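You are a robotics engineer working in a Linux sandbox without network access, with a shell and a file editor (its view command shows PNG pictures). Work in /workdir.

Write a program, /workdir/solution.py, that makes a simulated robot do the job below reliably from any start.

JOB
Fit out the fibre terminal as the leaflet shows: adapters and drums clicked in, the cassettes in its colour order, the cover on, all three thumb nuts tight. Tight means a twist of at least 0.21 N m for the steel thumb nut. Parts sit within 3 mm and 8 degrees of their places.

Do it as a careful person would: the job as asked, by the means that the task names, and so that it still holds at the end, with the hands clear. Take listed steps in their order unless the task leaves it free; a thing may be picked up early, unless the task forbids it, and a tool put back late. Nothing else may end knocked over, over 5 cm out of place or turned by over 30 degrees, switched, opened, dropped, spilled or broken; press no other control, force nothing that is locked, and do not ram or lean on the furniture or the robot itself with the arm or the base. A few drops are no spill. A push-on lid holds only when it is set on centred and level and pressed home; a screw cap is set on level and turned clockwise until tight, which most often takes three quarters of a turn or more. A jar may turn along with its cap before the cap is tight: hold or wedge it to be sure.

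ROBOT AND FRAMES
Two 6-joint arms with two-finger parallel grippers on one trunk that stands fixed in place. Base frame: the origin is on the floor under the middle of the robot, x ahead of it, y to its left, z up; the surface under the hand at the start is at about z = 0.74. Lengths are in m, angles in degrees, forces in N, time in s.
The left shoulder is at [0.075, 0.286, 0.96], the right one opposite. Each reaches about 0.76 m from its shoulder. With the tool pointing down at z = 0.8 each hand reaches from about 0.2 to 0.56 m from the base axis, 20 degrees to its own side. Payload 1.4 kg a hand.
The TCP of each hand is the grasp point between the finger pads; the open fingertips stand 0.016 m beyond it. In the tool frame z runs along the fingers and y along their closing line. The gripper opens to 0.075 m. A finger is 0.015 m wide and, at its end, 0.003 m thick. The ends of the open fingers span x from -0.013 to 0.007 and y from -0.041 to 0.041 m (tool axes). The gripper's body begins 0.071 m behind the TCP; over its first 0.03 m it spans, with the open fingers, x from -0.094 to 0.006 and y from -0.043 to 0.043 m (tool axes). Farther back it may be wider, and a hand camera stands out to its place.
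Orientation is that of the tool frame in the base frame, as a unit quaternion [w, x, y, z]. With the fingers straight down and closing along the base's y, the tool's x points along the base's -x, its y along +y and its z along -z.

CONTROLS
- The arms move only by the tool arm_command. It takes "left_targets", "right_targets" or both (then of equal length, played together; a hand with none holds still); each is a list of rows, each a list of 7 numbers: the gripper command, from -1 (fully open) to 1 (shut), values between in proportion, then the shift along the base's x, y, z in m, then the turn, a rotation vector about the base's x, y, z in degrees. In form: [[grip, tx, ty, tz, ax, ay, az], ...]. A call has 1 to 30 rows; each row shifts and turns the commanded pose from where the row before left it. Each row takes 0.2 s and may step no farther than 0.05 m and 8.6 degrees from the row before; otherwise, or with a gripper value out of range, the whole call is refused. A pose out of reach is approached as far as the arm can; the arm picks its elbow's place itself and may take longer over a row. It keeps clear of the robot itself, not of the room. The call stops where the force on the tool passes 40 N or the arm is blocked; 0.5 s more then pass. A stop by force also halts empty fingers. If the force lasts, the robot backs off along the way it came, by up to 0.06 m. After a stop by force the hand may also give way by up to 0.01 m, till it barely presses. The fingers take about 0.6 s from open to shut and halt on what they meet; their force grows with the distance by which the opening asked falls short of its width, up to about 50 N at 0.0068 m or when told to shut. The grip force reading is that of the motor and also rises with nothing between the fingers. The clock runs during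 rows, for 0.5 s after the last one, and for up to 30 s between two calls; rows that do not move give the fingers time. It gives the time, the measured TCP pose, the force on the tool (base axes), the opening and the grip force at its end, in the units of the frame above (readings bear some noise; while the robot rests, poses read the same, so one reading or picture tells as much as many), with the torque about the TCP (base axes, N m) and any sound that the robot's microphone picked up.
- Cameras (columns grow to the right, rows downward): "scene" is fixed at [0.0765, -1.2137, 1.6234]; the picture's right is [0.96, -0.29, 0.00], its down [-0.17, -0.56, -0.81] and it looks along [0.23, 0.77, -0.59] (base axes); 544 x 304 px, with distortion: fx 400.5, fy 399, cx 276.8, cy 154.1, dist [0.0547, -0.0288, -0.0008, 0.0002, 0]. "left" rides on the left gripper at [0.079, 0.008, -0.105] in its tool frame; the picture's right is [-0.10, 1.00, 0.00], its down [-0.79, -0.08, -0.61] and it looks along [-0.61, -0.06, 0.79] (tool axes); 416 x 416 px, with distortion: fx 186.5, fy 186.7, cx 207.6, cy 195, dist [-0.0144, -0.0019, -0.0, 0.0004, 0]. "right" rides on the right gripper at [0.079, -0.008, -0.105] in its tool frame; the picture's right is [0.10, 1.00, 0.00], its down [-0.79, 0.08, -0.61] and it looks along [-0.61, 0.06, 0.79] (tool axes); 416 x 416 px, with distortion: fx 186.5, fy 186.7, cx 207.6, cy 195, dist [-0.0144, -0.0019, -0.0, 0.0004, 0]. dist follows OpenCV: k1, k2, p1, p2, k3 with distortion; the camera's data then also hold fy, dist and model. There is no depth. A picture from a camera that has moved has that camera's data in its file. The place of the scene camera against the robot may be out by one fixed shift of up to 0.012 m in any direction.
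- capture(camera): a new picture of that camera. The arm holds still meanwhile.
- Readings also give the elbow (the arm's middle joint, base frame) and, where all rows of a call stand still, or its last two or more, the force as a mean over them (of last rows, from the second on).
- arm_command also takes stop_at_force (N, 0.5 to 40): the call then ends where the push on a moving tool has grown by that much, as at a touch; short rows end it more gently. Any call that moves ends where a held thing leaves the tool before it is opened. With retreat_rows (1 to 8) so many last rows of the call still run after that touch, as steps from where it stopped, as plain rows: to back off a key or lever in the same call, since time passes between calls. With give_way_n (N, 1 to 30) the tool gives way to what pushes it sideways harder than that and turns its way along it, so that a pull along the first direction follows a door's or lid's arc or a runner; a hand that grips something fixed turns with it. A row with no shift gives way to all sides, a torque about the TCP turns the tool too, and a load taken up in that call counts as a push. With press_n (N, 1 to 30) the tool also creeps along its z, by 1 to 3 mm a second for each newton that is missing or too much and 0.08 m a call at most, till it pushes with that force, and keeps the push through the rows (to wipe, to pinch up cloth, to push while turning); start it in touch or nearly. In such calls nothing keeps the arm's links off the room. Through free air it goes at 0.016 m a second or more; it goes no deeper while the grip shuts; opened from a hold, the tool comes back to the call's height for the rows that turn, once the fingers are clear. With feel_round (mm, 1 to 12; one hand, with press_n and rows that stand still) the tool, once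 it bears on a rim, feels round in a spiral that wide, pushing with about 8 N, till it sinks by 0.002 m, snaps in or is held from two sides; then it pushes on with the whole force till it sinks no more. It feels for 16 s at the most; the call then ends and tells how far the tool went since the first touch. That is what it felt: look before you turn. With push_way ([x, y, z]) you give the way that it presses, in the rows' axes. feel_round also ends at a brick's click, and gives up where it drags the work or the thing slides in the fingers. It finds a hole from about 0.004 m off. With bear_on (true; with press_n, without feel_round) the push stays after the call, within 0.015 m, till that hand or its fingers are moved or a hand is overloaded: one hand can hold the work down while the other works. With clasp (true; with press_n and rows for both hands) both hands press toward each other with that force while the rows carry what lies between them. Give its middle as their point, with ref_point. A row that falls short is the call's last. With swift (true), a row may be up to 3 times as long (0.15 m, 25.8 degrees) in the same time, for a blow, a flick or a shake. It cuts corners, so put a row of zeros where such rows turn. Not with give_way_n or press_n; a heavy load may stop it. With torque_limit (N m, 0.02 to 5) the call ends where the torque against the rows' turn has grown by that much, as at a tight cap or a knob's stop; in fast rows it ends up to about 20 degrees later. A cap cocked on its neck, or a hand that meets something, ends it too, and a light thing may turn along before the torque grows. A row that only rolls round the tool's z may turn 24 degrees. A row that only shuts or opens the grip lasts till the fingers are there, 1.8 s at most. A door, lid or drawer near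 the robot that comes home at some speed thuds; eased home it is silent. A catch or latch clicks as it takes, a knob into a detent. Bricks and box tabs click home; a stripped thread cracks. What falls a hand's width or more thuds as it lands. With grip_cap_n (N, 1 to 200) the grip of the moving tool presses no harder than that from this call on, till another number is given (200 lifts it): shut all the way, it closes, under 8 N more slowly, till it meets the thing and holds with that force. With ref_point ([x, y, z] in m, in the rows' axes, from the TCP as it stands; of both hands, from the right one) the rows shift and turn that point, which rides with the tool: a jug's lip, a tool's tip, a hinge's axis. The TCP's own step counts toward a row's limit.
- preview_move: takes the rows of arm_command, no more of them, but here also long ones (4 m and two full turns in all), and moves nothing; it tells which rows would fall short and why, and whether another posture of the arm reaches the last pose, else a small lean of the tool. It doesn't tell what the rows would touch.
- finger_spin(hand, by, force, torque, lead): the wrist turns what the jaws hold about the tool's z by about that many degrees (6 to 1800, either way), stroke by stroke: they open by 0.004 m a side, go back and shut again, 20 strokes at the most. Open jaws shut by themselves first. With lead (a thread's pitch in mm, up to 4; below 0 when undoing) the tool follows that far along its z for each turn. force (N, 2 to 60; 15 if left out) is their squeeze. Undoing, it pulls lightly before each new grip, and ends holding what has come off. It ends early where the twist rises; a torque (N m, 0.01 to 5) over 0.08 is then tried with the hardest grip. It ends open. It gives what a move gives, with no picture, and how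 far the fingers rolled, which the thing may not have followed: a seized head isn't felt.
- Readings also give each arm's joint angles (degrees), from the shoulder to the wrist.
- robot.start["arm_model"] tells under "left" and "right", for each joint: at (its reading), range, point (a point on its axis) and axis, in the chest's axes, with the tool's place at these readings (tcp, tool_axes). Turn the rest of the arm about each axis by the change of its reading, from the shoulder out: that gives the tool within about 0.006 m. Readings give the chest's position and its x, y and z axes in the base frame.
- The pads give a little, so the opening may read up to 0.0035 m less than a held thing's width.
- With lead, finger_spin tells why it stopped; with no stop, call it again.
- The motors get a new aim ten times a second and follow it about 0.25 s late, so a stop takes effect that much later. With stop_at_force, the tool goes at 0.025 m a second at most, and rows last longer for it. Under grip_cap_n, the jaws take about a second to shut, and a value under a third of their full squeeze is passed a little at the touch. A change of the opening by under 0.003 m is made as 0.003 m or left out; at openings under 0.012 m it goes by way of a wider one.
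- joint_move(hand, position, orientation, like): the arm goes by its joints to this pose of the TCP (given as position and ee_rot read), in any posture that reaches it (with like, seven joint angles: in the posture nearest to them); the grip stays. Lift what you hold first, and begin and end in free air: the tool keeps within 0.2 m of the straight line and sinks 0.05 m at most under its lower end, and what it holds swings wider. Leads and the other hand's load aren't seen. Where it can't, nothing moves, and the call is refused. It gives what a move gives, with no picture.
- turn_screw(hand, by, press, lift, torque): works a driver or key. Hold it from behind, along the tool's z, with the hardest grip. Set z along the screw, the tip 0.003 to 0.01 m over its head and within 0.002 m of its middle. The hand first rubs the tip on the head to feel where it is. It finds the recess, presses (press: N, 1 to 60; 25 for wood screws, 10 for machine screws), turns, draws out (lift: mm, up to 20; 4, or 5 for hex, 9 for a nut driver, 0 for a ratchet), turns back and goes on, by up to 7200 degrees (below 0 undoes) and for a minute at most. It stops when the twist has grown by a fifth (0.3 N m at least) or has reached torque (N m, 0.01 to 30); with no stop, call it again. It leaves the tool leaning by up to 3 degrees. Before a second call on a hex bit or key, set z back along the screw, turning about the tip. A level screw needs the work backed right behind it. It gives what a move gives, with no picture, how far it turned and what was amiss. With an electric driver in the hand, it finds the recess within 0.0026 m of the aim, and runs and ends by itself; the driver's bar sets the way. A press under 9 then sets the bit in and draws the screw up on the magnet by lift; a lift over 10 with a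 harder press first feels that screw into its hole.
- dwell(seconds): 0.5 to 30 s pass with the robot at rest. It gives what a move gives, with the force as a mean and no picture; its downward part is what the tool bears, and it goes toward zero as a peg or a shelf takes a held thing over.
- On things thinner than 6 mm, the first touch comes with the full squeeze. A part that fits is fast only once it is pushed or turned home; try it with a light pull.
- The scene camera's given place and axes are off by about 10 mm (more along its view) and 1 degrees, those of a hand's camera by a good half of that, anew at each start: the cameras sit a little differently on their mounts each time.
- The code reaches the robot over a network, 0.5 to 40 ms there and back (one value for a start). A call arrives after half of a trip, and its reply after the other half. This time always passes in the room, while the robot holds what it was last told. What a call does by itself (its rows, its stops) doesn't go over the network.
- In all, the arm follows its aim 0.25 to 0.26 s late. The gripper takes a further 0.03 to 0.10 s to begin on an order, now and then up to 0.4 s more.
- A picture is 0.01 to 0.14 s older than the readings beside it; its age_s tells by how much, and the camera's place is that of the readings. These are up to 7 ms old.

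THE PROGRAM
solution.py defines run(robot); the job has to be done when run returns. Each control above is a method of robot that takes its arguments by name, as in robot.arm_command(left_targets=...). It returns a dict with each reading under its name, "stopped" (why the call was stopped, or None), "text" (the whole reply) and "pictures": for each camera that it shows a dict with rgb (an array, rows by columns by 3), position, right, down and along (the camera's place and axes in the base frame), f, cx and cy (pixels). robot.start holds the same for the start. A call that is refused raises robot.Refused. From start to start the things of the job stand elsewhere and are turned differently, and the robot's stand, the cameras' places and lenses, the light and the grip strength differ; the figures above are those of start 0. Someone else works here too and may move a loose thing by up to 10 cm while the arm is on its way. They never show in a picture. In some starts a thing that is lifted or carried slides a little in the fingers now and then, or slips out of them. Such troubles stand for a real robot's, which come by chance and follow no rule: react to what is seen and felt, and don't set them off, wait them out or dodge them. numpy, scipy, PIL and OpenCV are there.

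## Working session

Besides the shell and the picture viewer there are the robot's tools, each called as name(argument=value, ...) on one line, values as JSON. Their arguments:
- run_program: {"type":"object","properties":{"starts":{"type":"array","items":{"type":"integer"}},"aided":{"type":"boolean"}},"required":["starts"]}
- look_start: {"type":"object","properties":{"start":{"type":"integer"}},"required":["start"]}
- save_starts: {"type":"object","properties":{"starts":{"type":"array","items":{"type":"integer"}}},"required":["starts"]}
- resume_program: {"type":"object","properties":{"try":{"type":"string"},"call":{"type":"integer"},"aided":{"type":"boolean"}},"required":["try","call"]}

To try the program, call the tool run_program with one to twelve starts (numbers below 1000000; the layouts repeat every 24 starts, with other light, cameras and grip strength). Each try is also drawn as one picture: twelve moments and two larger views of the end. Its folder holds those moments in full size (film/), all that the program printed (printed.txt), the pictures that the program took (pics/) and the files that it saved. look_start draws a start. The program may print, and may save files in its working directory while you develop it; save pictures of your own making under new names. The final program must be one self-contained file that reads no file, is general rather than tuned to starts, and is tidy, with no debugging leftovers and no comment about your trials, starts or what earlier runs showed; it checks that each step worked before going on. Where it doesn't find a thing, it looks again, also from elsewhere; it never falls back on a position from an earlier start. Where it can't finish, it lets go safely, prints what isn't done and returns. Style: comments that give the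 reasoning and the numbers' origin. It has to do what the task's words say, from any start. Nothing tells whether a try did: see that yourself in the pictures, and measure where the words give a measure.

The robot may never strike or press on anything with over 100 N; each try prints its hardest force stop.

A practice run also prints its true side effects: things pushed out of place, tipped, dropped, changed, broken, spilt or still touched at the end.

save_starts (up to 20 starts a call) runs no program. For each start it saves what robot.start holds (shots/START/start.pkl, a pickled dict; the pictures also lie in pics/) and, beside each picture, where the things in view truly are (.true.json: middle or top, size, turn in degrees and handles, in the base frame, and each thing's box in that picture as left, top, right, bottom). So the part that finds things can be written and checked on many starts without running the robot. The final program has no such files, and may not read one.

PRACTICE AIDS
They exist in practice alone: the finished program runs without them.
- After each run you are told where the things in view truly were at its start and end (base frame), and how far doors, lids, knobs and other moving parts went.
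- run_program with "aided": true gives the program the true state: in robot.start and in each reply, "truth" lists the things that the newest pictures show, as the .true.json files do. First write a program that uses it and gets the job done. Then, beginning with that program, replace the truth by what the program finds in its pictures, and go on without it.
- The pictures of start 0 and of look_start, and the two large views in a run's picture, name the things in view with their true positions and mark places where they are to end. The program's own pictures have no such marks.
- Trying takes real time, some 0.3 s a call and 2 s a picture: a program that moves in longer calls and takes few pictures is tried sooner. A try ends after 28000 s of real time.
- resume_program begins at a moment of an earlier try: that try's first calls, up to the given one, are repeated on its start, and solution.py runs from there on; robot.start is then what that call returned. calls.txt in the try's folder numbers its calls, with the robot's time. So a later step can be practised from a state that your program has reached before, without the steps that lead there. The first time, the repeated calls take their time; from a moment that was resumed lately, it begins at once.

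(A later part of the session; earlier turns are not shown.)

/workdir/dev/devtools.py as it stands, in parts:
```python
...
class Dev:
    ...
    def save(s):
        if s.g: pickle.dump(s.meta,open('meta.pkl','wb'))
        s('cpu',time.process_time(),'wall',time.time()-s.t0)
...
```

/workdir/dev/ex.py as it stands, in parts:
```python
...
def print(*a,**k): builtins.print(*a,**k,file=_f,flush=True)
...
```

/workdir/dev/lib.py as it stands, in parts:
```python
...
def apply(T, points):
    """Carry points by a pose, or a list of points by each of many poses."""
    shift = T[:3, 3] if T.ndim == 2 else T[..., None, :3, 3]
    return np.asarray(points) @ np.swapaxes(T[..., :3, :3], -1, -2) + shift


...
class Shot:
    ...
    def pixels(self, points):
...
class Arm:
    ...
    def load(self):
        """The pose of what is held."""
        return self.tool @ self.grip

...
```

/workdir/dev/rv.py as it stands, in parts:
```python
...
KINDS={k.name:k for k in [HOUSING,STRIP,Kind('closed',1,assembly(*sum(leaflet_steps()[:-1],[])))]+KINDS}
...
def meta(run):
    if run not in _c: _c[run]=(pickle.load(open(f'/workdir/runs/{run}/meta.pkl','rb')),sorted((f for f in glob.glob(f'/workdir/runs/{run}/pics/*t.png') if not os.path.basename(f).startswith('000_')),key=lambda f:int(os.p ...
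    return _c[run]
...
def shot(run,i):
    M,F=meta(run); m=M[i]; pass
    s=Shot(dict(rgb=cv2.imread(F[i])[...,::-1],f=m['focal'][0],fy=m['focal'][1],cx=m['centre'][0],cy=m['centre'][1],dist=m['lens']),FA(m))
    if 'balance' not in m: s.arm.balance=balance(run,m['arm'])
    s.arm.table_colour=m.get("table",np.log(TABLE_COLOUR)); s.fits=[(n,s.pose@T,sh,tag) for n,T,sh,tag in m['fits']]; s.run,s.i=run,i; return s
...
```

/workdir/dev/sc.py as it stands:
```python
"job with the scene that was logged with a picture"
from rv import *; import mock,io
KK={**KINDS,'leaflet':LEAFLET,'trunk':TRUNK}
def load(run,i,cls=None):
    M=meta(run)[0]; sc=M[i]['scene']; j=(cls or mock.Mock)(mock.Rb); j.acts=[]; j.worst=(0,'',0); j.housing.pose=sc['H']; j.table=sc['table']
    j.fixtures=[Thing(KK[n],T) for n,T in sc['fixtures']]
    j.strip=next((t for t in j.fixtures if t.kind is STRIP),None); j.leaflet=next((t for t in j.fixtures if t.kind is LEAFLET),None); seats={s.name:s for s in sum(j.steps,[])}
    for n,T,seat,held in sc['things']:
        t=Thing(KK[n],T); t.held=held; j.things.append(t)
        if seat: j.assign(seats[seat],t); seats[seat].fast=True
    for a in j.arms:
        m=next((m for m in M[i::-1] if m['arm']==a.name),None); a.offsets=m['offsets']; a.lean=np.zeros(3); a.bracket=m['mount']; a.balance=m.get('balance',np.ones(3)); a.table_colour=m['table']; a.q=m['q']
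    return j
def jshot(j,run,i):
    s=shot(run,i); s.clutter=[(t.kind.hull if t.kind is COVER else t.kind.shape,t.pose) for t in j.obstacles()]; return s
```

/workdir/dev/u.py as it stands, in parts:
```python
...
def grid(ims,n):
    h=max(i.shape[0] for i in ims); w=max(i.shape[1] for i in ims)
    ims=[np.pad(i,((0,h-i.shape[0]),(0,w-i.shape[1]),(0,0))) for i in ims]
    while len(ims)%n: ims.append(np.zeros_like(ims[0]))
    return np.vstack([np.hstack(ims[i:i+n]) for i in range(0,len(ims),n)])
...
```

View /workdir/v/a.png

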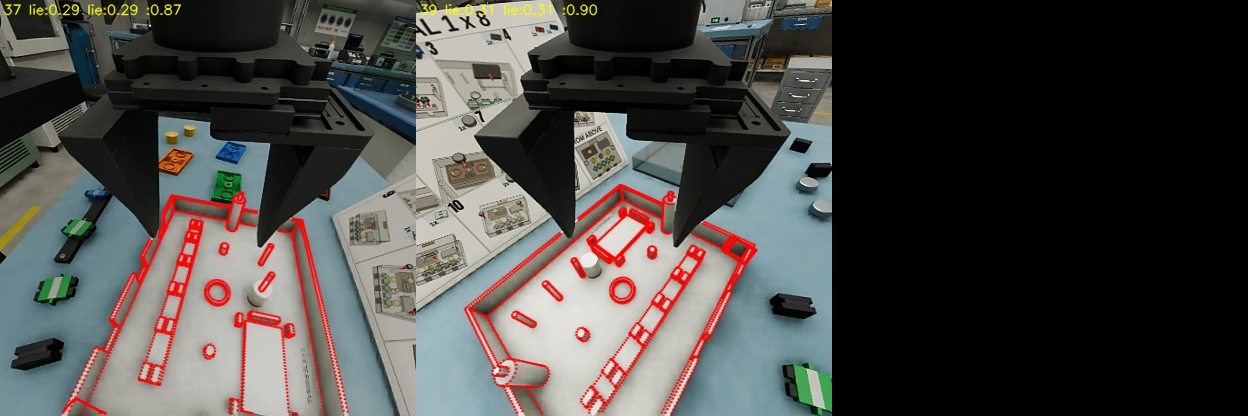

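```bash
cd /workdir/dev; export OMP_NUM_THREADS=1; sed -n 255,322p ../src/h_plan*; ./lg 023_start279 247 260; sed -n '/^class Clues/,$p' ../src/d_vision*
```

```text
        blockers = pick.blockers if pick else [t for t in blockers if t not in waiting] if np.isfinite(cost) else []
        if blockers:
            way = [Thing(thing.kind, moved(thing.pose, share * (0 if pick else shift))) for share in (0, 0.5, 1)]
            return self.transfer(blockers[0], (), [*keep_clear, *way], waiting)
        home = (min(SHOULDERS.values(), key=lambda s: abs(s[1] - thing.pose[1, 3])) - thing.pose[:3, 3]) * [1, 1, 0]
        way = [Thing(thing.kind, moved(thing.pose, home * length / np.linalg.norm(home))) for length in (0, 60, 120, 180)]
        if min(t.gap(HOUSING, self.housing.pose[None])[0] for t in way) > 70:
            self.disbelieve(thing, "is out of reach")
        self.errand = (thing, Thing(HOUSING, self.housing.pose))
        self.relocate(away_from=way)

    # ---- moving the housing

    def seat_costs(self, seat, poses):
        """Cost of fitting a seat with the housing at each pose, with leeway to spare."""
        seats = list(itertools.chain(*self.steps))
        seats = seats[:seats.index(seat)] if seat in seats else []
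        around_it = [Thing(HOUSING, np.eye(4))] + [Thing(other.kind, other.pose) for other in seats]
        best = np.full(len(poses), np.inf)
        for arm, hold in itertools.product(self.fitters.get(seat.kind, self.arms), self.fitting_holds(seat.kind)):
            tools = seat.pose @ hold.poses
            crowded = crowding(self.clearance(arm, tools, hold.width + RELEASE, around_it) - 0.3)
            # A part on the other arm's side has to be passed over, which for the cover takes much room.
            if all(t.pose[1, 3] * arm.side < -130 for t in self.loose if t.kind is seat.kind):
                crowded += STAGING * (3 if seat.kind is COVER else 0.7)
            near = np.flatnonzero(apart(poses @ seat.pose, frame(arm.shoulder)) < 540 + 3.5 * hold.tilt)
            for part in np.array_split(near, len(near) // 500 + 1):
                costs = np.full((len(part), len(tools)), np.inf)
                usable = np.isfinite(crowded)
                costs[:, usable] = effort(arm, hold, poses[part, None] @ tools[usable], 2 * SPARE) + crowded[usable]
                best[part] = np.minimum(best[part], (over_stroke(costs) if seat.kind is NUT else costs).min(1))
        return best

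    def housing_paths(self):
        """Cheapest ways (mm) to slide the housing to the poses of a grid about its own."""
        x, y, yaw = *self.housing.pose[:2, 3], yaw_of(self.housing.pose)
        xs, ys, yaws = x + span(200, 16), y + span(340, 20), yaw + np.arange(36) * 10 * DEG
        poses = flat(*np.meshgrid(xs, ys, yaws, indexing="ij"))
        toll = np.where(self.on_table(HOUSING, poses) > -15, 1.0, np.inf)
        for thing in self.fixtures + self.loose:
            now = thing.gap(HOUSING, self.housing.pose[None])[0]
            # The footprint repeats after half a turn.
            room = np.stack([thing.gap(HOUSING, row[:, :18].reshape(-1, 4, 4)).reshape(-1, 18) for row in poses])
            room = np.tile(room, 2)
            price = np.inf if thing in self.fixtures else 25 if thing.kind is COVER else 6
            toll += np.where(room < min(8 if thing in self.fixtures else 18, now - 1), price, np.maximum(30 - room, 0) / 30)
        index = np.arange(toll.size).reshape(toll.shape)
        padded = np.pad(np.pad(index, ((1, 1), (1, 1), (0, 0)), "edge"), ((0, 0), (0, 0), (1, 1)), "wrap")
        links = []
        for i, j, k in itertools.product(range(3), repeat=3):
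            to = padded[i:i + len(xs), j:j + len(ys), k:k + len(yaws)]
            cost = (1 + np.linalg.norm(np.multiply([i - 1, j - 1, k - 1], [16, 20, 26]))) * toll.ravel()[to]
            good = np.isfinite(cost + toll) & (to != index)
            links.append(np.c_[cost[good], index[good], to[good]])
        cost, a, b = np.vstack(links).T
        start = index[len(xs) // 2, len(ys) // 2, 0]
        lengths, before = csgraph.dijkstra(csr_matrix((cost, (a, b)), (toll.size,) * 2), indices=start, return_predecessors=True)
        return poses.reshape(-1, 4, 4), lengths, before

    def choose_place(self, poses, lengths, away_from, steps):
        """The pose for the housing that serves the most of the steps to come, soonest."""
        nodes = np.argsort(lengths)[:np.isfinite(lengths).sum()]
        nodes = np.r_[nodes[:6000], nodes[6000::5]]
        if away_from:
            room = np.min([thing.gap(HOUSING, poses[nodes]) for thing in away_from], 0)
            nodes = nodes[room > np.clip(room[0] + 40, 30, 75)]
        for old in self.housing.former:
            nodes = nodes[misplaced(poses[nodes], old) > 18]
[247s c139 p36] TROUBLE the capsule has left the fingers
[259s c148 p39] housing [-0.3 4.2 -0.4 -0.3 0.3 -0.1] 0.87
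[259s c148 p39] housing [-1.7 3 0.6 -0.1 0.2 0.1] 0.89
[259s c148 p39] housing [0.5 2.9 -0.6 -0.2 0 -0.1] 0.9
[259s c148 p39] suspect [633.6 -175.6 8] 0.55
[259s c148 p39] suspect [637.6 -155.6 8] 0.54
[259s c148 p39] suspect [549.6 56.4 8] 0.54
[259s c148 p39] suspect [433.6 -175.6 26] 0.53
[259s c148 p39] suspect [617.6 -171.6 38] 0.52
[259s c148 p39] suspect [641.6 -135.6 8] 0.52
[259s c148 p39] suspect [665.6 24.4 8] 0.51
[259s c148 p39] suspect [621.6 -147.6 38] 0.51
[259s c148 p39] suspect [649.6 8.4 26] 0.5
[259s c148 p39] suspect [665.6 0.4 8] 0.49
[259s c148 p39] suspect [621.6 -127.6 38] 0.49
[259s c148 p39] suspect [569.6 52.4 8] 0.48
[259s c148 p39] suspect [653.6 -71.6 8] 0.48
[259s c148 p39] suspect [645.6 -115.6 8] 0.48
[259s c148 p39] rate 0.5
[259s c148 p39] lie capsule [416 -181 75 14 90] [0.4, 0.62, 0.13]
[259s c148 p39] PLAN place [545 -74 -99 0 0] -> [561 -74 -89 0 0] 35.03 all 6771
[259s c148 p39] PLAN slide right 0 2 2
class Clues:
    """What a picture shows of a part that may lie any way up, once the known things are discounted."""

    def __init__(self, shot, kind, known):
        self.shot, self.kind = shot, kind
        self.points, self.normals, colours = kind.skin
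        names, self.coats = np.unique([AKIN.get(colour, colour) for colour in colours], return_inverse=True)
        self.paint = np.array([np.where(shot.colours[name], 1.0, -1.0) * ~shot.fingers for name in names])
        fresh = (self.paint > 0) & (names != "plain")[:, None, None]
        lines, taken = np.zeros((2, *shot.fingers.shape), np.uint8)
        for thing in known:
            outline = np.zeros_like(taken)
            corners = np.clip(shot.pixels(apply(thing.pose, thing.kind.corners)), -2000, 2000)
            cv2.fillConvexPoly(outline, cv2.convexHull(corners.astype(np.int32)), 1)
            if not thing.seat and thing.kind not in (HOUSING, COVER):  # its place is less well known
                outline = cv2.dilate(outline, np.ones((9, 9)))
            fresh[np.isin(names, [AKIN.get(colour, colour) for colour in set(thing.kind.skin[2])])] &= outline == 0
            if thing.kind in (HOUSING, COVER):
                u, v = shot.pixels(apply(thing.pose, shot.visible(thing.kind.shape, thing.pose)[0])).round().astype(int).T
                lines[v, u] = 1
            else:
                taken |= outline
        self.fresh = fresh.any(0)
        # The shade along a wall is a broad slope, which taking off the neighbourhood's mean does away with.
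        grain = shot.grain - cv2.GaussianBlur(shot.grain.real, (0, 0), 3) - 1j * cv2.GaussianBlur(shot.grain.imag, (0, 0), 3)
        self.grain = 1.3 * grain * (1 - cv2.dilate(lines, np.ones((3, 3))))
        odd = 1.5 * abs(grain) ** 2 * (1 - cv2.dilate(lines | taken | shot.fingers, np.ones((5, 5))))
        own = cv2.dilate((self.paint[names != "plain"] > 0).any(0).astype(np.uint8), np.ones((3, 3)))
        self.hint = (odd * own + self.fresh).astype(np.float32)
        self.screens = [(thing.kind.shape, thing.pose) for thing in known if thing.kind is not COVER]
        self.size = np.prod(np.ptp(self.points, axis=0)) ** (1 / 3)

    def votes(self, points):
        """How much each point looks like the part's middle, and whether it is in view."""
        shot = self.shot
        blur = self.size / 3 * shot.focal[0] / np.linalg.norm(points - shot.pose[:3, 3], axis=1).min()
        blobs = cv2.GaussianBlur(self.hint, (0, 0), blur) - 0.5 * cv2.GaussianBlur(self.hint, (0, 0), 3 * blur)
        seen = shot.shows(points)
        u, v = np.rint(shot.pixels(points) * seen[:, None]).astype(int).T
        return np.sqrt(np.maximum(blobs[v, u], 0)) * seen, seen

    def rate(self, pose, reach):
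        """How well the part's edges and colours agree with the picture within reach (mm) of
        this pose, across the line of sight, and the place of its middle where they do best."""
        shot, middle = self.shot, apply(pose, self.kind.middle)
        sight = middle - shot.pose[:3, 3]
        ways = np.linalg.svd(sight[None])[2][1:]
        shifts = np.transpose(mesh(*[span(reach, reach / 5)] * 2)) @ ways
        moves = shot.pixels(middle + shifts) - shot.pixels(middle)

        def at(uv):
            return np.rint(np.clip(uv + moves[:, None], 0, shot.size - 1)).astype(int).T[::-1]

        # Edges count by the pixels that they take up, so that more of them explain more.
        points, ways, _ = self.kind.shape.edges(apply(inverse(pose), shot.pose[:3, 3]))
        uv, normal, _ = shot.normals(pose, points, ways)
        pixel = np.linalg.norm(sight) / shot.focal[0]
        once = np.unique(np.rint(uv * min(1, 2 * pixel) / 2) @ [1, 1j], return_index=True)[1]
        edges = ((normal[once, 0] - 1j * normal[once, 1]) ** 2 @ self.grain[tuple(at(uv[once]))]).real
        edges /= np.sqrt(len(once) * 6 * self.kind.radius / max(1, 2 * pixel))
        # Its own colours should fill its outline, and not spill over it.
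        facing = -self.normals @ pose[:3, :3].T @ sight / np.linalg.norm(sight)
        front = np.flatnonzero(facing > 0.2)[::2]
        inside = facing[front] @ self.paint[(self.coats[front, None], *at(shot.pixels(apply(pose, self.points[front]))))]
        outward = circle(24)[:, :2]
        border = uv[(uv @ outward.T).argmax(0)]
        border = np.vstack([border + 2.5 * outward, (border + np.roll(border, 1, 0)) / 2 + 2.5 * outward])
        scores = edges + 0.3 * inside / facing[front].sum() - 0.4 * self.fresh[tuple(at(border))].mean(0)
        return scores.max(), middle + shifts[scores.argmax()]

    def sureness(self, pose):
        """The share of its edges that the picture shows, less what it lacks of its colours, and
        more where they are not those of a known thing."""
        spread = np.repeat([2, 2 * DEG], 3)
        pose, share = self.shot.fit(self.kind.shape, pose, spread, (2, 1.5), self.screens)
        points = apply(pose, self.points)
        front = ((self.shot.pose[:3, 3] - points) * (self.normals @ pose[:3, :3].T)).sum(1) > 0
        front &= self.shot.shows(points, self.screens)
        u, v = np.rint(self.shot.pixels(points[front])).astype(int).T
        DEV.fit(self.shot, self.kind.name, pose, share, 'lie')  #dbg
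        painted, fresh = np.sum([self.paint[self.coats[front], v, u] > 0, self.fresh[v, u]], 1) / (front.sum() + 1)
        return share - 0.5 * max(0.7 - painted, 0) + 0.15 * fresh


def crossing(clues, points):
    """The point nearest to the lines of sight through these, one in each picture."""
    ways = np.array([point - clue.shot.pose[:3, 3] for clue, point in zip(clues, points)])
    across = 1.002 * np.eye(3) - ways[:, :, None] * ways[:, None] / (ways ** 2).sum(1)[:, None, None]
    return np.linalg.solve(across.sum(0), np.einsum("nij,nj->i", across, points))


def best_lie(clues, points, attitudes, reach, housing):
    """The pose of a part near one of these points, by improving on the best of these attitudes.

    On the table it lies on a face; in the housing it may lean on things, but not be in them.
    """
    kind, chance = clues[0].kind, np.random.default_rng(0)
    eye = np.mean([clue.shot.pose[:3, 3] for clue in clues], 0)

    def aboard(middle):
        return HOUSING.beyond(housing, middle) < 8

    def grounded(R, middle):
        lowest = middle[2] + ((kind.skin[0] - kind.middle) @ R[2]).min() - 0.5
        rise = np.clip(lowest, *((FLOOR, 70) if aboard(middle) else (0, 4))) - lowest
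        return middle + (eye - middle) * rise / (eye - middle)[2]

    def rated(R, middle, reach):
        pose = frame(grounded(R, middle) - R @ kind.middle, R)
        scores, places = zip(*[clue.rate(pose, reach) for clue in clues])
        faces = [R[2, 2], np.hypot(*R[2, :2])] if kind.round else R[2]
        askew = min(np.arccos(min(np.abs(faces).max(), 1)) / DEG, 15) * (0.002 if aboard(middle) else 0.008)
        middle = grounded(R, crossing(clues, places))
        skin = apply(inverse(housing) @ frame(middle, R), kind.skin[0][::13] - kind.middle)
        return np.mean(scores) - askew - 0.3 * np.mean(np.clip(-3 * HOUSING.hull.distance(skin), 0, 4)), R, middle

    results = [rated(R, point, reach) for point in points for R in attitudes]
    for turn, reach, count in ((0, 3, 60), (8, 3 + reach / 10, 12), (5, 2.5, 6), (3, 2, 3), (2, 2, 1)):
        results = sorted(results, key=lambda result: -result[0])[:count]
        for i, (_, R, middle) in enumerate(results):
            results[i] = rated(R, middle, reach)
            for step in chance.normal(0, turn * DEG, (10 * bool(turn), 3)):
                _, R, middle = results[i]
                results[i] = max(results[i], rated(rot_by(step) @ R, middle, reach), key=lambda result: result[0])
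    _, R, middle = results[0]
    DEV('rate', results[0][0])  #dbg
    return frame(middle - R @ kind.middle, R)


def all_attitudes(kind):
    """Attitudes 22.5 degrees apart; those that the part's symmetry makes alike come once."""
    attitudes = []
    for lean in np.arange(9) * 22.5 * DEG:
        count = 1 if kind.round else max(1, 2 * round(4 * np.sin(lean)))
        yaws = [0] if kind.round and abs(np.sin(lean)) < 0.1 else np.arange(16) * 22.5 * DEG
        attitudes += [rot(2, yaw) @ rot(1, lean) @ rot(2, i * np.pi / count) for yaw in yaws for i in range(count)]
    return attitudes
```

```bash
cd /workdir/dev; export OMP_NUM_THREADS=1; cat ../src/c_parts*; python rv.py 023_start278 31 32 33 k=1 n=3 raw=1
```

```text
# All sizes below were measured in close pictures of the hand cameras. A part's
# origin is the middle of its underside, with x along its longer side.

SLOTS = [(-75.8, 6.7)] + [(-44.3 + 37.9 * i, 13.2) for i in range(4)]  # middle, half width
RAIL_Y, STACK, CRADLE, MIDDLE_ROW, POST_X, NOTCHES = -55, (-55, 47), (62, 47), -8, 113, (-70, 0, 70)
HALF_X, HALF_Y, WALL, RIM, FLOOR = 130, 105, 3.4, 32.8, 3.1
LID = 33.6  # the cover's top, over its own rim
THREAD = 6.6  # turns of a nut on its stud, with a pitch of 1 mm
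HANDLE = (-34.5, 34.5, -6.7, 6.7, LID, 57.3)
FINGERTIPS = np.array([[-6.5, 0, 16], [6.5, 0, 16]])  # the ends of a finger's edge, in tool axes


def housing_solids():
    """Boxes and tubes of the housing without its floor; -y is the notched front."""
    inner_x, inner_y = HALF_X - WALL, HALF_Y - WALL
    boxes = mirrored((inner_x, HALF_X, -HALF_Y, HALF_Y, FLOOR, RIM), y=False)
    boxes += [(-inner_x, inner_x, inner_y, HALF_Y, FLOOR, RIM), (-inner_x, inner_x, -HALF_Y, -inner_y, FLOOR, 11)]
    ends = [-inner_x] + [x + side for x in NOTCHES for side in (-11, 11)] + [inner_x]
    boxes += [(a, b, -HALF_Y, -inner_y, 11, RIM) for a, b in zip(ends[::2], ends[1::2])]
    rail = [(-94, 94, -8, 8, FLOOR, 17)]
    ends = [-94] + [x + side * half for x, half in SLOTS for side in (-1, 1)] + [94]
    for a, b in zip(ends[::2], ends[1::2]):
        rail += mirrored((a, b, 1.7, 8, 17, 24), x=False)
    cradle = [(-36, 36, -20, 20, FLOOR, 9)] + mirrored((40.4, 44.8, -16, 16, FLOOR, 15.5), y=False)
    cradle += mirrored((30, 40, 25.3, 30, FLOOR, 15.7))
    tubes = [(*STACK, 2.7, 0, FLOOR, 46.6), (0, MIDDLE_ROW, 14.6, 11.6, FLOOR, 9)]
    for side in (-1, 1):
        tubes += [(STACK[0] + side * 38, STACK[1], 2.7, 0, FLOOR, 42.8), (side * 62, MIDDLE_ROW, 4.8, 0, FLOOR, 18.5),
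                  (side * POST_X, 0, 8, 0, FLOOR, 63), (side * POST_X, 0, 2.7, 0, 63, 74)]
    return boxes + shifted(rail, 0, RAIL_Y) + shifted(cradle, *CRADLE), tubes


def adapter_shape(half, caps):
    boxes = [(-half, half, -13.7, 13.7, 0, 9)] + mirrored((half, half + 4.7, -1.5, 1.5, 0, 9), y=False)
    for x in caps:
        boxes += mirrored((x - 4.4, x + 4.4, 13.7, 18.9, 1, 8), x=False)
    return Shape(boxes, lines=[((-half, y, 9), (half, y, 9)) for y in (-4.25, 4.25)], spacing=1)


def cassette_shape():
    boxes = [(-50, 50, -28, 28, 0, 4)] + mirrored((-50, 50, 25.1, 28, 4, 9), x=False)
    boxes += mirrored((47.1, 50, -25.1, 25.1, 4, 9), y=False)
    return Shape(boxes, [(0, 0, 9.2, 3.7, 4, 8.5)] + [(x, 0, 12.5, 11.1, 4, 7.5) for x in (-29, 29)])


def grommet_shape():
    return Shape([(-10.6, 10.6, -2.1, 2.1, 3, 22)] + mirrored((-14.2, 14.2, 2.1, 7.5, 0, 22), x=False), spacing=1)


def cover_lines():
    """The cover is clear, so its edges are drawn as lines that nothing of it hides."""
    label = np.array(rectangle(30, 8, LID + 0.3))
    return np.array([*rectangle(HALF_X - 0.8, HALF_Y - 0.8, LID), *label + [0, 87.4, 0], *label - [0, 87.4, 0]])


def housing_shape():
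    boxes, tubes = housing_solids()
    return Shape([(-HALF_X, HALF_X, -HALF_Y, HALF_Y, 0, FLOOR), *boxes], tubes, spacing=2.5)


def patch(xs, ys, z):
    return np.transpose(mesh(xs, ys, [z]))


def disc(radius, z):
    return np.vstack([[0, 0, 0], circle(8) * radius / 2, circle(8) * radius]) + z * UP


# Degrees about the jaws' closing line. At 52 the camera would be as low as the fingertips.
TILTS = (-8, 0, 8, 16, 22, 28, 35, 42, 49)


class Hold:
    """A way to hold a part: across width, with the fingers ending tip above its underside.

    It has one tool pose (in the part's axes) for each heading that the part's symmetry
    makes alike. A rough hold is off the middle, or steep, and only serves to fetch the part.
    """

    def __init__(self, width, tip, tilt, headings, at=(0, 0), turn=0, rough=False):
        self.width, self.tip, self.tilt, self.turn = width, tip, tilt, turn
        self.rough = rough or tilt > 35
        R = pointing(0, tilt * DEG)
        # The middle of the pads' ends comes over the place, their lowest corner to tip.
        position = -R @ [0, 0, 11]
        position[2] = tip - (FINGERTIPS @ R.T)[:, 2].min()
        self.headings = np.multiply(headings, DEG)
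        self.pose = flat(*at, turn * DEG) @ frame(position, R)
        self.poses = flat(0, 0, self.headings) @ self.pose
        self.slack = 5  # by which the shut jaws may miss the width
        self.release = self  # the hold as which the part is put down again


class Kind:
    """A sort of thing. Its marks are points of known colour, the most telling first. Each of
    its grasps is (width, tip, place, turn), the first being the one by which it is fitted.
    Shut fingertips press it home at its button, and draw it along by one of its handles.
    The more the hand is tilted, the flatter the camera's view; tight fits bear less of that.
    Its coat gives the colour at any point of its surface, if that is not all of the first mark's."""

    def __init__(self, name, count, shape, marks=(), grasps=(), hull=None, button=None, handles=None,
                 steepest=35, coat=None):
        self.name, self.count, self.shape, self.marks, self.steepest = name, count, shape, marks, steepest
        self.coat = coat or (lambda *point: marks[0][0] if marks else "light")
        self.round = not len(shape.boxes)
        self.height, self.radius = shape.high[2], shape.radius
        self.button = np.array(button or (0, 0, self.height))
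        self.handles = np.array(handles or [self.button])
        self.hull = hull or (shape if self.round else Shape([np.c_[shape.low, shape.high]], spacing=20))
        self.corners = np.array(list(itertools.product(*np.c_[shape.low, shape.high])))
        self.half = shape.high[:2]
        sides = [np.linspace(a, b, int(np.linalg.norm(np.subtract(b, a)) / 12) + 2) for a, b in rectangle(*self.half, 0)]
        self.outline = circle(12) * self.radius if self.round else np.vstack(sides)
        headings = range(0, 360, 15 if self.round else 180)
        self.holds = [Hold(width, tip, tilt, headings, *place, rough=i > 0)
                      for i, (width, tip, *place) in enumerate(grasps) for tilt in TILTS]

    def skin(self):
        """Points of the surface, the normals there, and their colours."""
        points, normals = self.shape.surface()
        return points, normals, np.array([self.coat(*point) for point in points])

    def middle(self):
        return (self.skin[0].min(0) + self.skin[0].max(0)) / 2

    def beyond(self, poses, points):
        """How far, in plan view, points lie outside the footprint at each pose."""
        local = abs(apply(inverse(poses), points)[..., :2])
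        if self.round:
            return np.linalg.norm(local, axis=-1) - self.radius
        x, y = np.moveaxis(local - self.half, -1, 0)
        return np.hypot(np.maximum(x, 0), np.maximum(y, 0)) + np.minimum(np.maximum(x, y), 0)


def adapter(colour, count, half, caps):
    marks = [(colour, patch(span(half - 2, 2.2), (-11, -8, 8, 11), 9)), ("pale", patch(span(half - 2, 2.2), [0], 9)),
             ("black", patch(caps, (-16.5, 16.5), 8))]
    return Kind(colour + " adapter", count, adapter_shape(half, caps), marks,
                [(38, 0), (2 * half + 9.4, 0, (0, 0), 90)], steepest=28,
                coat=lambda x, y, z: "black" if abs(y) > 13.7 else "plain" if abs(y) < 4.25 and z > 8 else colour)


def housing():
    """It is slid by a wall: at the corners' sides, the middles, and between the notches."""
    kind = Kind("housing", 1, housing_shape(), hull=Shape(*housing_solids(), spacing=20))
    places = [((x, HALF_Y - WALL / 2), 0) for x in (-100, -35, 35, 100)] + [((HALF_X - WALL / 2, y), 90) for y in (-65, 65)]
    kind.holds = [Hold(WALL, 16, tilt, (0, 180), at, turn + flip)
                  for at, turn in places for flip in (0, 180) for tilt in (0, 16, 28)]
    return kind


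HOUSING = housing()
SINGLE, TWIN = adapter("blue", 1, 6.4, [0]), adapter("green", 4, 12.9, [-6.4, 6.4])
SPLITTER = Kind("splitter", 1, Shape([(-40, 40, -25, 25, 0, 12)], lines=rectangle(32, 10.9, 12)),
                [("pale", patch(span(29, 9.7), (-8.5, 8.5), 12)), ("black", patch(span(36, 12), (-21, -16, 16, 21), 12))],
                [(50, 0), (50, 0, (-25, 0))], handles=[(-28, 0, 12), (28, 0, 12)],
                coat=lambda x, y, z: "light" if abs(x) < 32 and abs(y) < 10.9 and z > 11 else "black")
CASSETTES = [Kind(colour + " cassette", 1, cassette_shape(), [(colour, patch(span(47, 15.7), span(25, 12.5), 7))],
                  [(56, 0), (56, 0, (-35, 0))], button=(20, 18, 4), handles=[(-29, 0, 4), (29, 0, 4)])
             for colour in ("blue", "orange", "green", "brown")]  # from the bottom up, as in the leaflet
NUT = Kind("thumb nut", 3, Shape(tubes=[(0, 0, 7, 2.8, 0, 5.2), (0, 0, 14, 0, 5.2, 13.5), (0, 0, 13, 0, 14.6, 15)], spacing=1),
           [("steel", disc(11, 15))], [(28, 3)], hull=Shape(tubes=[(0, 0, 14, 0, 0, 15)]), steepest=16,
           coat=lambda *point: "light")
CAPSULE = Kind("capsule", 1, Shape(tubes=[(0, 0, 10.55, 0, 1.1, 24.4), (0, 0, 10.85, 0, 24.4, 28.9), (0, 0, 9.45, 0, 29.6, 30)], spacing=1),
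               [("orange", disc(8, 30))], [(22, 12)], hull=Shape(tubes=[(0, 0, 11, 0, 0, 30)]),
               coat=lambda x, y, z: "orange" if z > 24.4 else "light")
DRUM = Kind("drum", 2, Shape(tubes=[(0, 0, 14.5, 5, 0, 16), (0, 0, 14.5, 0, 16, 19.9), (0, 0, 16.25, 11.6, 19.9, 22.1)], spacing=1),
            [("yellow", disc(14, 22))], [(32, 12)], steepest=22)
GROMMET = Kind("grommet", 3, grommet_shape(), [("black", np.transpose(mesh(span(12, 6), (-5, 5), (2, 20))))],
               [(15, 6), (15, 12, (-8, 0)), (29, 12, (0, 0), 90)], steepest=28)
COVER = Kind("cover", 1, Shape([HANDLE], lines=[*cover_lines(), *rectangle(HALF_X, HALF_Y, 0)], spacing=2),
             [("yellow", patch(span(27, 6.75), (83, 92), LID)), ("yellow", patch(span(27, 6.75), (-83, -92), LID)),
              ("pale", patch(span(30, 10), (-3, 3), 57))],
             [(14, LID + 3)], hull=Shape([(-HALF_X, HALF_X, -HALF_Y, HALF_Y, 0, LID), HANDLE], spacing=15),
             handles=[(0, -80, LID), (0, 80, LID), (-90, 0, LID), (90, 0, LID)])
BY_HANDLE = [Hold(14, RIM + LID + 4, tilt, (0, 180)) for tilt in TILTS]  # holds on the closed housing
KINDS = [COVER, SPLITTER, *CASSETTES, TWIN, SINGLE, DRUM, CAPSULE, GROMMET, NUT]

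# What stays put: the strip that the adapters lie on, the leaflet on its easel (which leans
# back by 25 degrees from its front, -y), and the beam that carries the arms.
STRIP = Kind("strip", 1, Shape([(-130, 130, -7, 7, 0, 8)], spacing=2), [("black", patch(span(126, 6), (-4, 4), 8))])
EASEL = Shape([(-225, 225, 0.36 * z - 85, 85, z, z + 40) for z in range(0, 320, 40)], spacing=200)
LEAFLET = Kind("leaflet", 1, EASEL, hull=EASEL)
TRUNK = Kind("trunk", 1, Shape([(-135, 135, -380, 380, 0, 165)], spacing=200))


class Seat:
    """Where a part belongs in the housing. Its underside meets the guides at the height
    entry. It is pressed home with push (N), or, without one, till it clicks."""

    def __init__(self, name, kind, x, y, z, entry, push=None):
        self.name, self.kind, self.pose, self.push = name, kind, frame([x, y, z]), push
        self.depth = entry - z
        self.thing, self.fast = None, False
        self.tries = 0  # to press or screw home what is on it
        self.turns = THREAD  # that a nut may still need


def leaflet_steps():
    """The seats of steps 2 to 10 of the leaflet; within each list the order is free."""
    sides = (("left", -1), ("right", 1))
    return [
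        [Seat(f"adapter {i + 1}", TWIN if i else SINGLE, x, RAIL_Y, 17, 24) for i, (x, _) in enumerate(SLOTS)],
        [Seat("splitter", SPLITTER, *CRADLE, 9, 16, 10)],
        *[[Seat(kind.name, kind, *STACK, FLOOR + 9 * i, 46, 6)] for i, kind in enumerate(CASSETTES)],
        [Seat("stack nut", NUT, *STACK, FLOOR + 36, 46.6, 4)],
        [Seat("capsule", CAPSULE, 0, MIDDLE_ROW, FLOOR, 9, 8)]
        + [Seat(f"{name} drum", DRUM, 62 * side, MIDDLE_ROW, FLOOR, 18.5) for name, side in sides],
        [Seat(f"grommet {i + 1}", GROMMET, x, WALL / 2 - HALF_Y, 11, RIM, 12) for i, x in enumerate(NOTCHES)],
        [Seat("cover", COVER, 0, 0, RIM, 44, 14)],
        [Seat(f"{name} cover nut", NUT, POST_X * side, 0, RIM + LID, 74, 4) for name, side in sides],
    ]


@functools.cache
def assembly(*seats):
    """The housing with the parts of these seats, as one shape."""
    parts = [(HOUSING.shape, np.zeros(3))] + [(seat.kind.shape, seat.pose[:3, 3]) for seat in seats]
    return Shape(np.vstack([shape.boxes + place[:, None] for shape, place in parts]),
                 np.vstack([shape.tubes + (x, y, 0, 0, z, z) for shape, (x, y, z) in parts]),
                 np.vstack([shape.lines + place for shape, place in parts]), spacing=2.5)


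# The hand, in tool axes. At these depths z a finger runs from its front face back
# to the given x and is so thick; measured in pictures of one hand by the other.
FINGER_Z = np.array([16, 6, -5, -12, -22, -31, -44, -52])
FINGER_BACK = np.array([-6.5, -16, -27, -35, -47, -62, -96, -96])
FINGER_THICK = np.array([2.8, 4.5, 6.4, 7.6, 11.7, 15.5, 21.5, 24])
FINGER_FRONT = 6.8
BODY = [(-96, 10, -48, 48, -101, -62), (-76, -12, -32, 32, -170, -101)]
# The outline of a finger as its own camera sees it: x, y beyond half the opening, z.
FINGER_OUTLINE = np.array([(-39.9, 1.9, -23), (-22.8, 0.5, -5), (-5.5, 0.3, 16), (6.5, 0.3, 16),
                           (6.5, 2.8, 16), (7, 7.4, -11.5), (7.1, 11.7, -22), (7, 19.4, -40)])
TIP = frame([0, 0, 16])


def hand_pieces(opening):
    """Corner points of convex pieces that together make up the hand."""
    pieces = [list(itertools.product(*np.reshape(box, (3, 2)))) for box in BODY]
    for side in (-1, 1):
        levels = [[(x, side * (opening / 2 + y), z) for x in (FINGER_FRONT, back) for y in (0, thick)]
                  for z, back, thick in zip(FINGER_Z, FINGER_BACK, FINGER_THICK)]
        levels.append([(x, y, -70) for x, y, _ in levels[-1]])
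        pieces += [lower + upper for lower, upper in zip(levels, levels[1:])]
    return np.array(pieces, float)


def hand_points(opening, mount):
    """Points over the hand's surface, closest together near the fingertips."""
    points = []
    for z in (16, 12, 7, 1, -6, -14, -23, -33, -44, -54):
        back, thick = (np.interp(-z, -FINGER_Z, table) for table in (FINGER_BACK, FINGER_THICK))
        for x in np.linspace(back, FINGER_FRONT, int((FINGER_FRONT - back) / (6 - z / 8)) + 2):
            points += [(x, side * (opening / 2 + y), z) for side in (-1, 1) for y in (0, thick)]
    for box in BODY:
        points += itertools.product(np.linspace(*box[:2], 5), np.linspace(*box[2:4], 5), box[5:])
    # The camera is a 20 mm cube just behind its lens, on a stick from the motor.
    cube = apply(mount, list(itertools.product((-11, 0, 11), (-11, 0, 11), (-22, 0))))
    return np.vstack([points, cube, np.linspace((-12, 0, -120), cube.mean(0), 6)])
```

View /workdir/v/a.png

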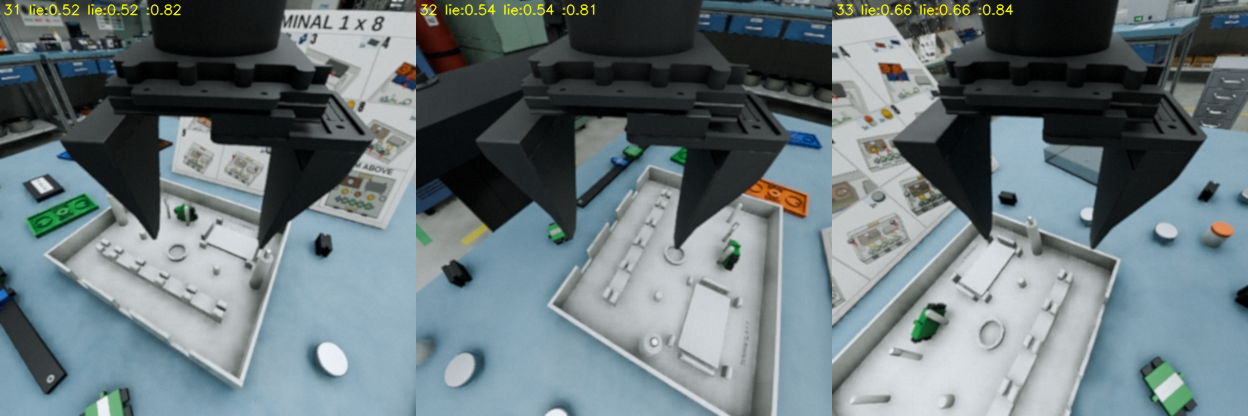

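```bash
cd /workdir/dev; export OMP_NUM_THREADS=1; cat > t60.py <<'E'
from rv import *
import sys
run=sys.argv[1]; ims=[]
for a in sys.argv[2:]:
    s=shot(run,int(a)); f=[f for f in s.fits if f[3] in('lie','grip')] or s.fits; n,T,*_=f[-1]
    u,v=s.pixels(apply(T,KINDS[n].middle)[None])[0].astype(int); rgb=cv2.imread(meta(run)[1][int(a)])[...,::-1]
    c=np.pad(rgb,((40,40),(40,40),(0,0)))[v+5:v+75,u+5:u+75]; c=cv2.resize(c,None,fx=3,fy=3,interpolation=cv2.INTER_CUBIC).copy(); cv2.putText(c,a,(3,14),0,.45,(255,255,0),1); ims.append(c)
save('a',grid(ims,6))
E
python t60.py 023_start277 50 51 52 53 54 57 58 59 61 62 68 69;  ./lg 023_start277 412 500 "refind|grip|lie|rate"
```

```text
[412s c215 p52] rate 0.72
[412s c215 p52] lie thumb nut [612 45 -88 17 92] [0.77, 0.71, 0.71]
[433s c218 p53] rate 0.66
[433s c218 p53] refind thumb nut [0.7 10.4 2.1 0 0 0] 0.61
[437s c222 p54] rate 0.39
[437s c222 p54] refind thumb nut [-1.2 -10.8 -2.1 0 0 0] 0.77
[476s c250 p59] rate 0.79
[476s c250 p59] lie thumb nut [409 -44 -178 19 179] [0.78, 0.61, 0.79]
[499s c254 p60] rate 0.03
[499s c254 p60] refind thumb nut [0.4 42.3 0.8 0 0 0] -0.04
```

View /workdir/v/a.png

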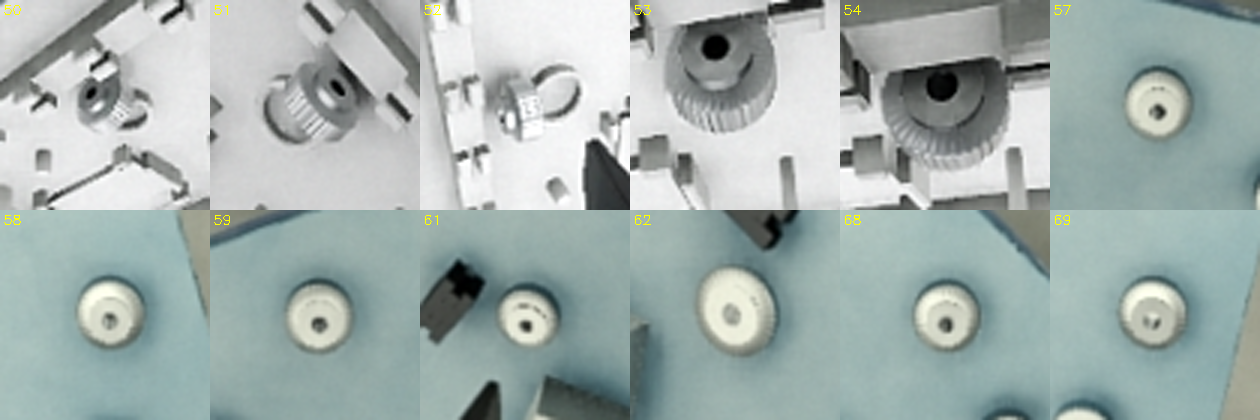

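```bash
cd /workdir/dev; export OMP_NUM_THREADS=1; python rv.py 023_start277 54 55 56 66 67 k=1 n=5 raw=1; ./cl 023_start277 226 244 | cut -c1-170
```

```text
226 441.0 arm l 1 g-0.13 [-2.8 0.5 -5.6] [0 0 0] > [594.8 54.4 29.7] [0.8 1.1 0.4] [0.05 0.05 -0.01] 42.1 0.1 
227 441.7 arm l 1 g-0.13 [-0.1 0.1 -1.3] [0 0 0] > [595.4 54.1 29.3] [0.7 0.1 -0.4] [0.0 0.05 -0.05] 42.1 0.1 
228 442.7 arm l 1 g1.00 [0 0 0] [0 0 0] {'grip_cap_n': 200} > [595.5 54.3 29.2] [-2.1 1.6 0.6] [0.02 -0.05 -0.02] 26.0 49.7 
229 443.6 arm l 2 g1.00 [-0.5 0.3 34] [0 0 0] > [589.3 57.7 48.1] [-4.6 2.1 -1.0] [-0.05 -0.04 -0.02] 26.0 50.0 
232 450.3 arm l 25 g1.00 [-193.4 -103 8] [90.7 18.4 -108.3] > [398.3 -49 66.5] [1.2 -0.1 -0.4] [-0.01 0.02 0.05] 26.0 50.0 
235 452.3 arm l 2 g1.00 [0 0 -33] [0 0 0] > [398.1 -49.8 33.9] [-1.4 3.0 1.4] [0.03 0.03 -0.04] 26.0 50.3 
236 453.5 arm l 3 g1.00 [0 0 -14] [0 0 0] > [398.3 -48 19.5] [-2.9 4.9 0.3] [0.02 0.02 0.01] 26.0 50.0 
237 454.6 arm l 3 g1.00 [-4.7 2.2 -9] [0.2 1.6 0] > [397.4 -49.5 19.2] [0.3 -1.3 1.8] [0.03 0.03 0.01] 26.0 49.9 
238 455.6 arm l 1 g-0.09 [0 0 0] [0 0 0] > [397.5 -49.1 19.2] [-0.5 0.4 1.6] [0.03 -0.02 0.02] 40.8 0.3 
239 456.5 arm l 2 g-0.09 [4.7 -2.2 53.9] [-0.2 -1.6 0] > [398.6 -47.5 58.2] [-0.7 1.0 -0.8] [-0.08 0.01 0.02] 40.8 0.1 
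240 463.2 arm l 30 g-0.09 [-136.2 469.3 167] [-32 -10.3 172.4] > [265.4 420.5 230.2] [3.2 1.1 1.0] [0.01 0.03 0.01] 40.8 0.1 
241 463.9 arm l 1 g-0.09 [0 0 0] [0 0 0] > [265.2 420.5 230.1] [1.8 -0.1 0.4] [0.01 0.03 -0.01] 40.8 0.1 
242 467.1 arm r 13 g-1.00 [143.7 378.8 -98.7] [-0.6 0.4 31.1] > [411.3 -35.3 134.4] [3.3 2.3 0.8] [-0.02 0.04 -0.02] 74.9 0.1 
```

View /workdir/v/a.png

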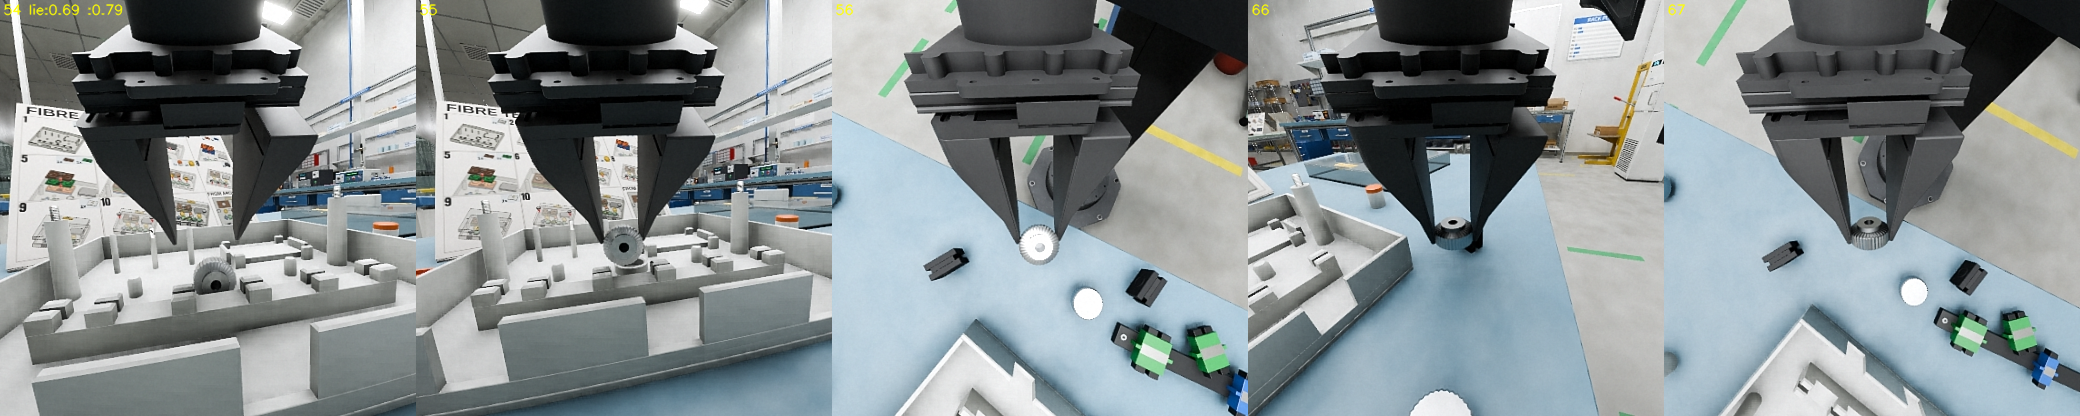

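```bash
cd /workdir/dev; export OMP_NUM_THREADS=1; cat t52.py; cat h2; python - <<'E'
import pickle
D=pickle.load(open('drops.pkl','rb')); print(len(D)); print(D[0])
E
grep -n "\.pose" ../src/f_bench* | grep -n "thing.pose\|t.pose" | head -30
```

```text
"hunt on the drop data set"
from sc import *; import time
DEV.f=io.StringIO(); D=pickle.load(open('drops.pkl','rb')); ims=[]; out={}
for n in [int(a) for a in sys.argv[2:]]:
    d=D[n]; t0=time.time(); j=load(d['run'],d['i'],Job); k=KK[d['kind']]; S=[jshot(j,d['run'],d['i']+i) for i in range(3)]
    M=meta(d['run'])[0][d['i']]; H=next((t for t in M['truth'] if 'housing' in t['name']),None)
    c=None if d['c'] is None else d['c']+(M['scene']['H'][:3,3]-np.multiply(H['centre'],1e3))*[1,1,0]
    C=j.clues(S,k); P=j.suspects(C,d['place'],150,14 if k.round else 3)
    if not P: print(n,k.name,'no suspects'); continue
    rank=-1 if c is None else next((i for i,p in enumerate(P) if np.hypot(*(p-c)[:2])<k.radius),-2)
    if c is None: R=[j.lie_at(C,P)]
    else: R=[j.lie_at(C,P)]
    T,sc=max(R,key=lambda r:r[1]); m=apply(T,k.middle); out[n]=(sc,T)
    print(n,k.name[:9],'rank',rank,np.round([r[1] for r in R],2).tolist(),f'tilt {np.degrees(np.arccos(T[2,2])):.0f}/{d["tilt"]}',m[2].round() if c is None else (m-c).round(),DEV.f.getvalue().split('rate')[-1][:5],f'{time.time()-t0:.0f}s',flush=True)
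    row=[]
    for s in S[:2]:
        w=int(4.5*k.radius*186/np.linalg.norm(m-s.pose[:3,3])); uv=s.pixels(m); z=130/w
        im=cv2.resize(cv2.getRectSubPix(s.rgb,(w,w),tuple(map(float,uv))),(130,130),interpolation=cv2.INTER_CUBIC)
        if s is S[0]:
            for p in (s.pixels(apply(T,s.visible(k.shape,T)[0]))-uv)*z+65: cv2.circle(im,tuple((p*8).astype(int)),3,(255,0,0),-1,cv2.LINE_AA,3)
        row.append(im[::-1,::-1])
    im=np.hstack(row).copy(); cv2.putText(im,f"{n} t{np.degrees(np.arccos(T[2,2])):.0f} {sc:.2f}",(2,12),0,.45,(255,0,255),1,cv2.LINE_AA); ims.append(im)
pickle.dump((ims,out),open(f'/tmp/h{sys.argv[1]}.pkl','wb'))
#!/bin/bash
export OMP_NUM_THREADS=1; python t52.py a $1 > o1.txt 2>&1 & python t52.py b $2 > o2.txt 2>&1; wait; cat o1.txt o2.txt; python t53.py
63
{'run': '019_start240', 'i': 31, 'kind': 'green cassette', 'mode': 'far', 'place': array([485.56, -33.36, 113.65]), 'c': array([495., -61.,  36.]), 'tilt': 127}
4:65:                thing.pose = pose @ (thing.seat.pose if thing.seat else inverse(self.housing.pose) @ thing.pose)
6:70:        thing.seat, thing.pose = seat, self.housing.pose @ seat.pose
7:82:        return [(t.kind.shape, t.pose) for t in self.things if t not in but and not t.held and t.kind is not COVER]
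8:106:            if len(poses) and apart(poses, thing.pose).min() < hull.radius + 200:
9:107:                local = apply(inverse(thing.pose), world)
10:116:        return arm.look([(t.kind.hull if t.kind is COVER else t.kind.shape, t.pose) for t in self.obstacles()])
11:125:        fence = apply(self.leaflet.pose, LEAFLET.outline)[:, 0].min() + 20 if self.leaflet else np.inf
16:206:            own = [(shot, inverse(shot.pose) @ pose)]
18:219:                    own.append((shot, inverse(shot.pose) @ pose))
20:269:                way = shot.pose[:3, 3] - grid
22:290:        DEV('table', np.ravel(self.table), 'strip', DEV.xyw(self.strip.pose), 'leaflet', DEV.xyw(self.leaflet.pose))  #dbg
26:342:            return (1 + (apart(shot.pose, pose) / shot.pose[2, 3]) ** 2) ** -2
27:358:            return 0.6 ** sum(t.kind is kind and apart(t.pose, pose) < 20 for t in self.mirages)
29:366:                claim(thing.pose)
30:386:            t.gap(kind, pose[None])[0] > -7 - kind.radius / 8 and t.kind.beyond(t.pose, pose[:3, 3]) > 6 for t in others)
33:395:            shot.pose, shot.tool = self.housing.pose @ inverse(pose) @ [shot.pose, shot.tool]
35:404:        points = points[LEAFLET.beyond(self.leaflet.pose, points) > -20]
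38:432:        lie, offsets = thing.pose @ thing.lie, span(reach - 4, 10)
40:435:        return moved(thing.pose, apply(pose, thing.kind.middle) - middle), clue.sureness(pose) + 0.12
```

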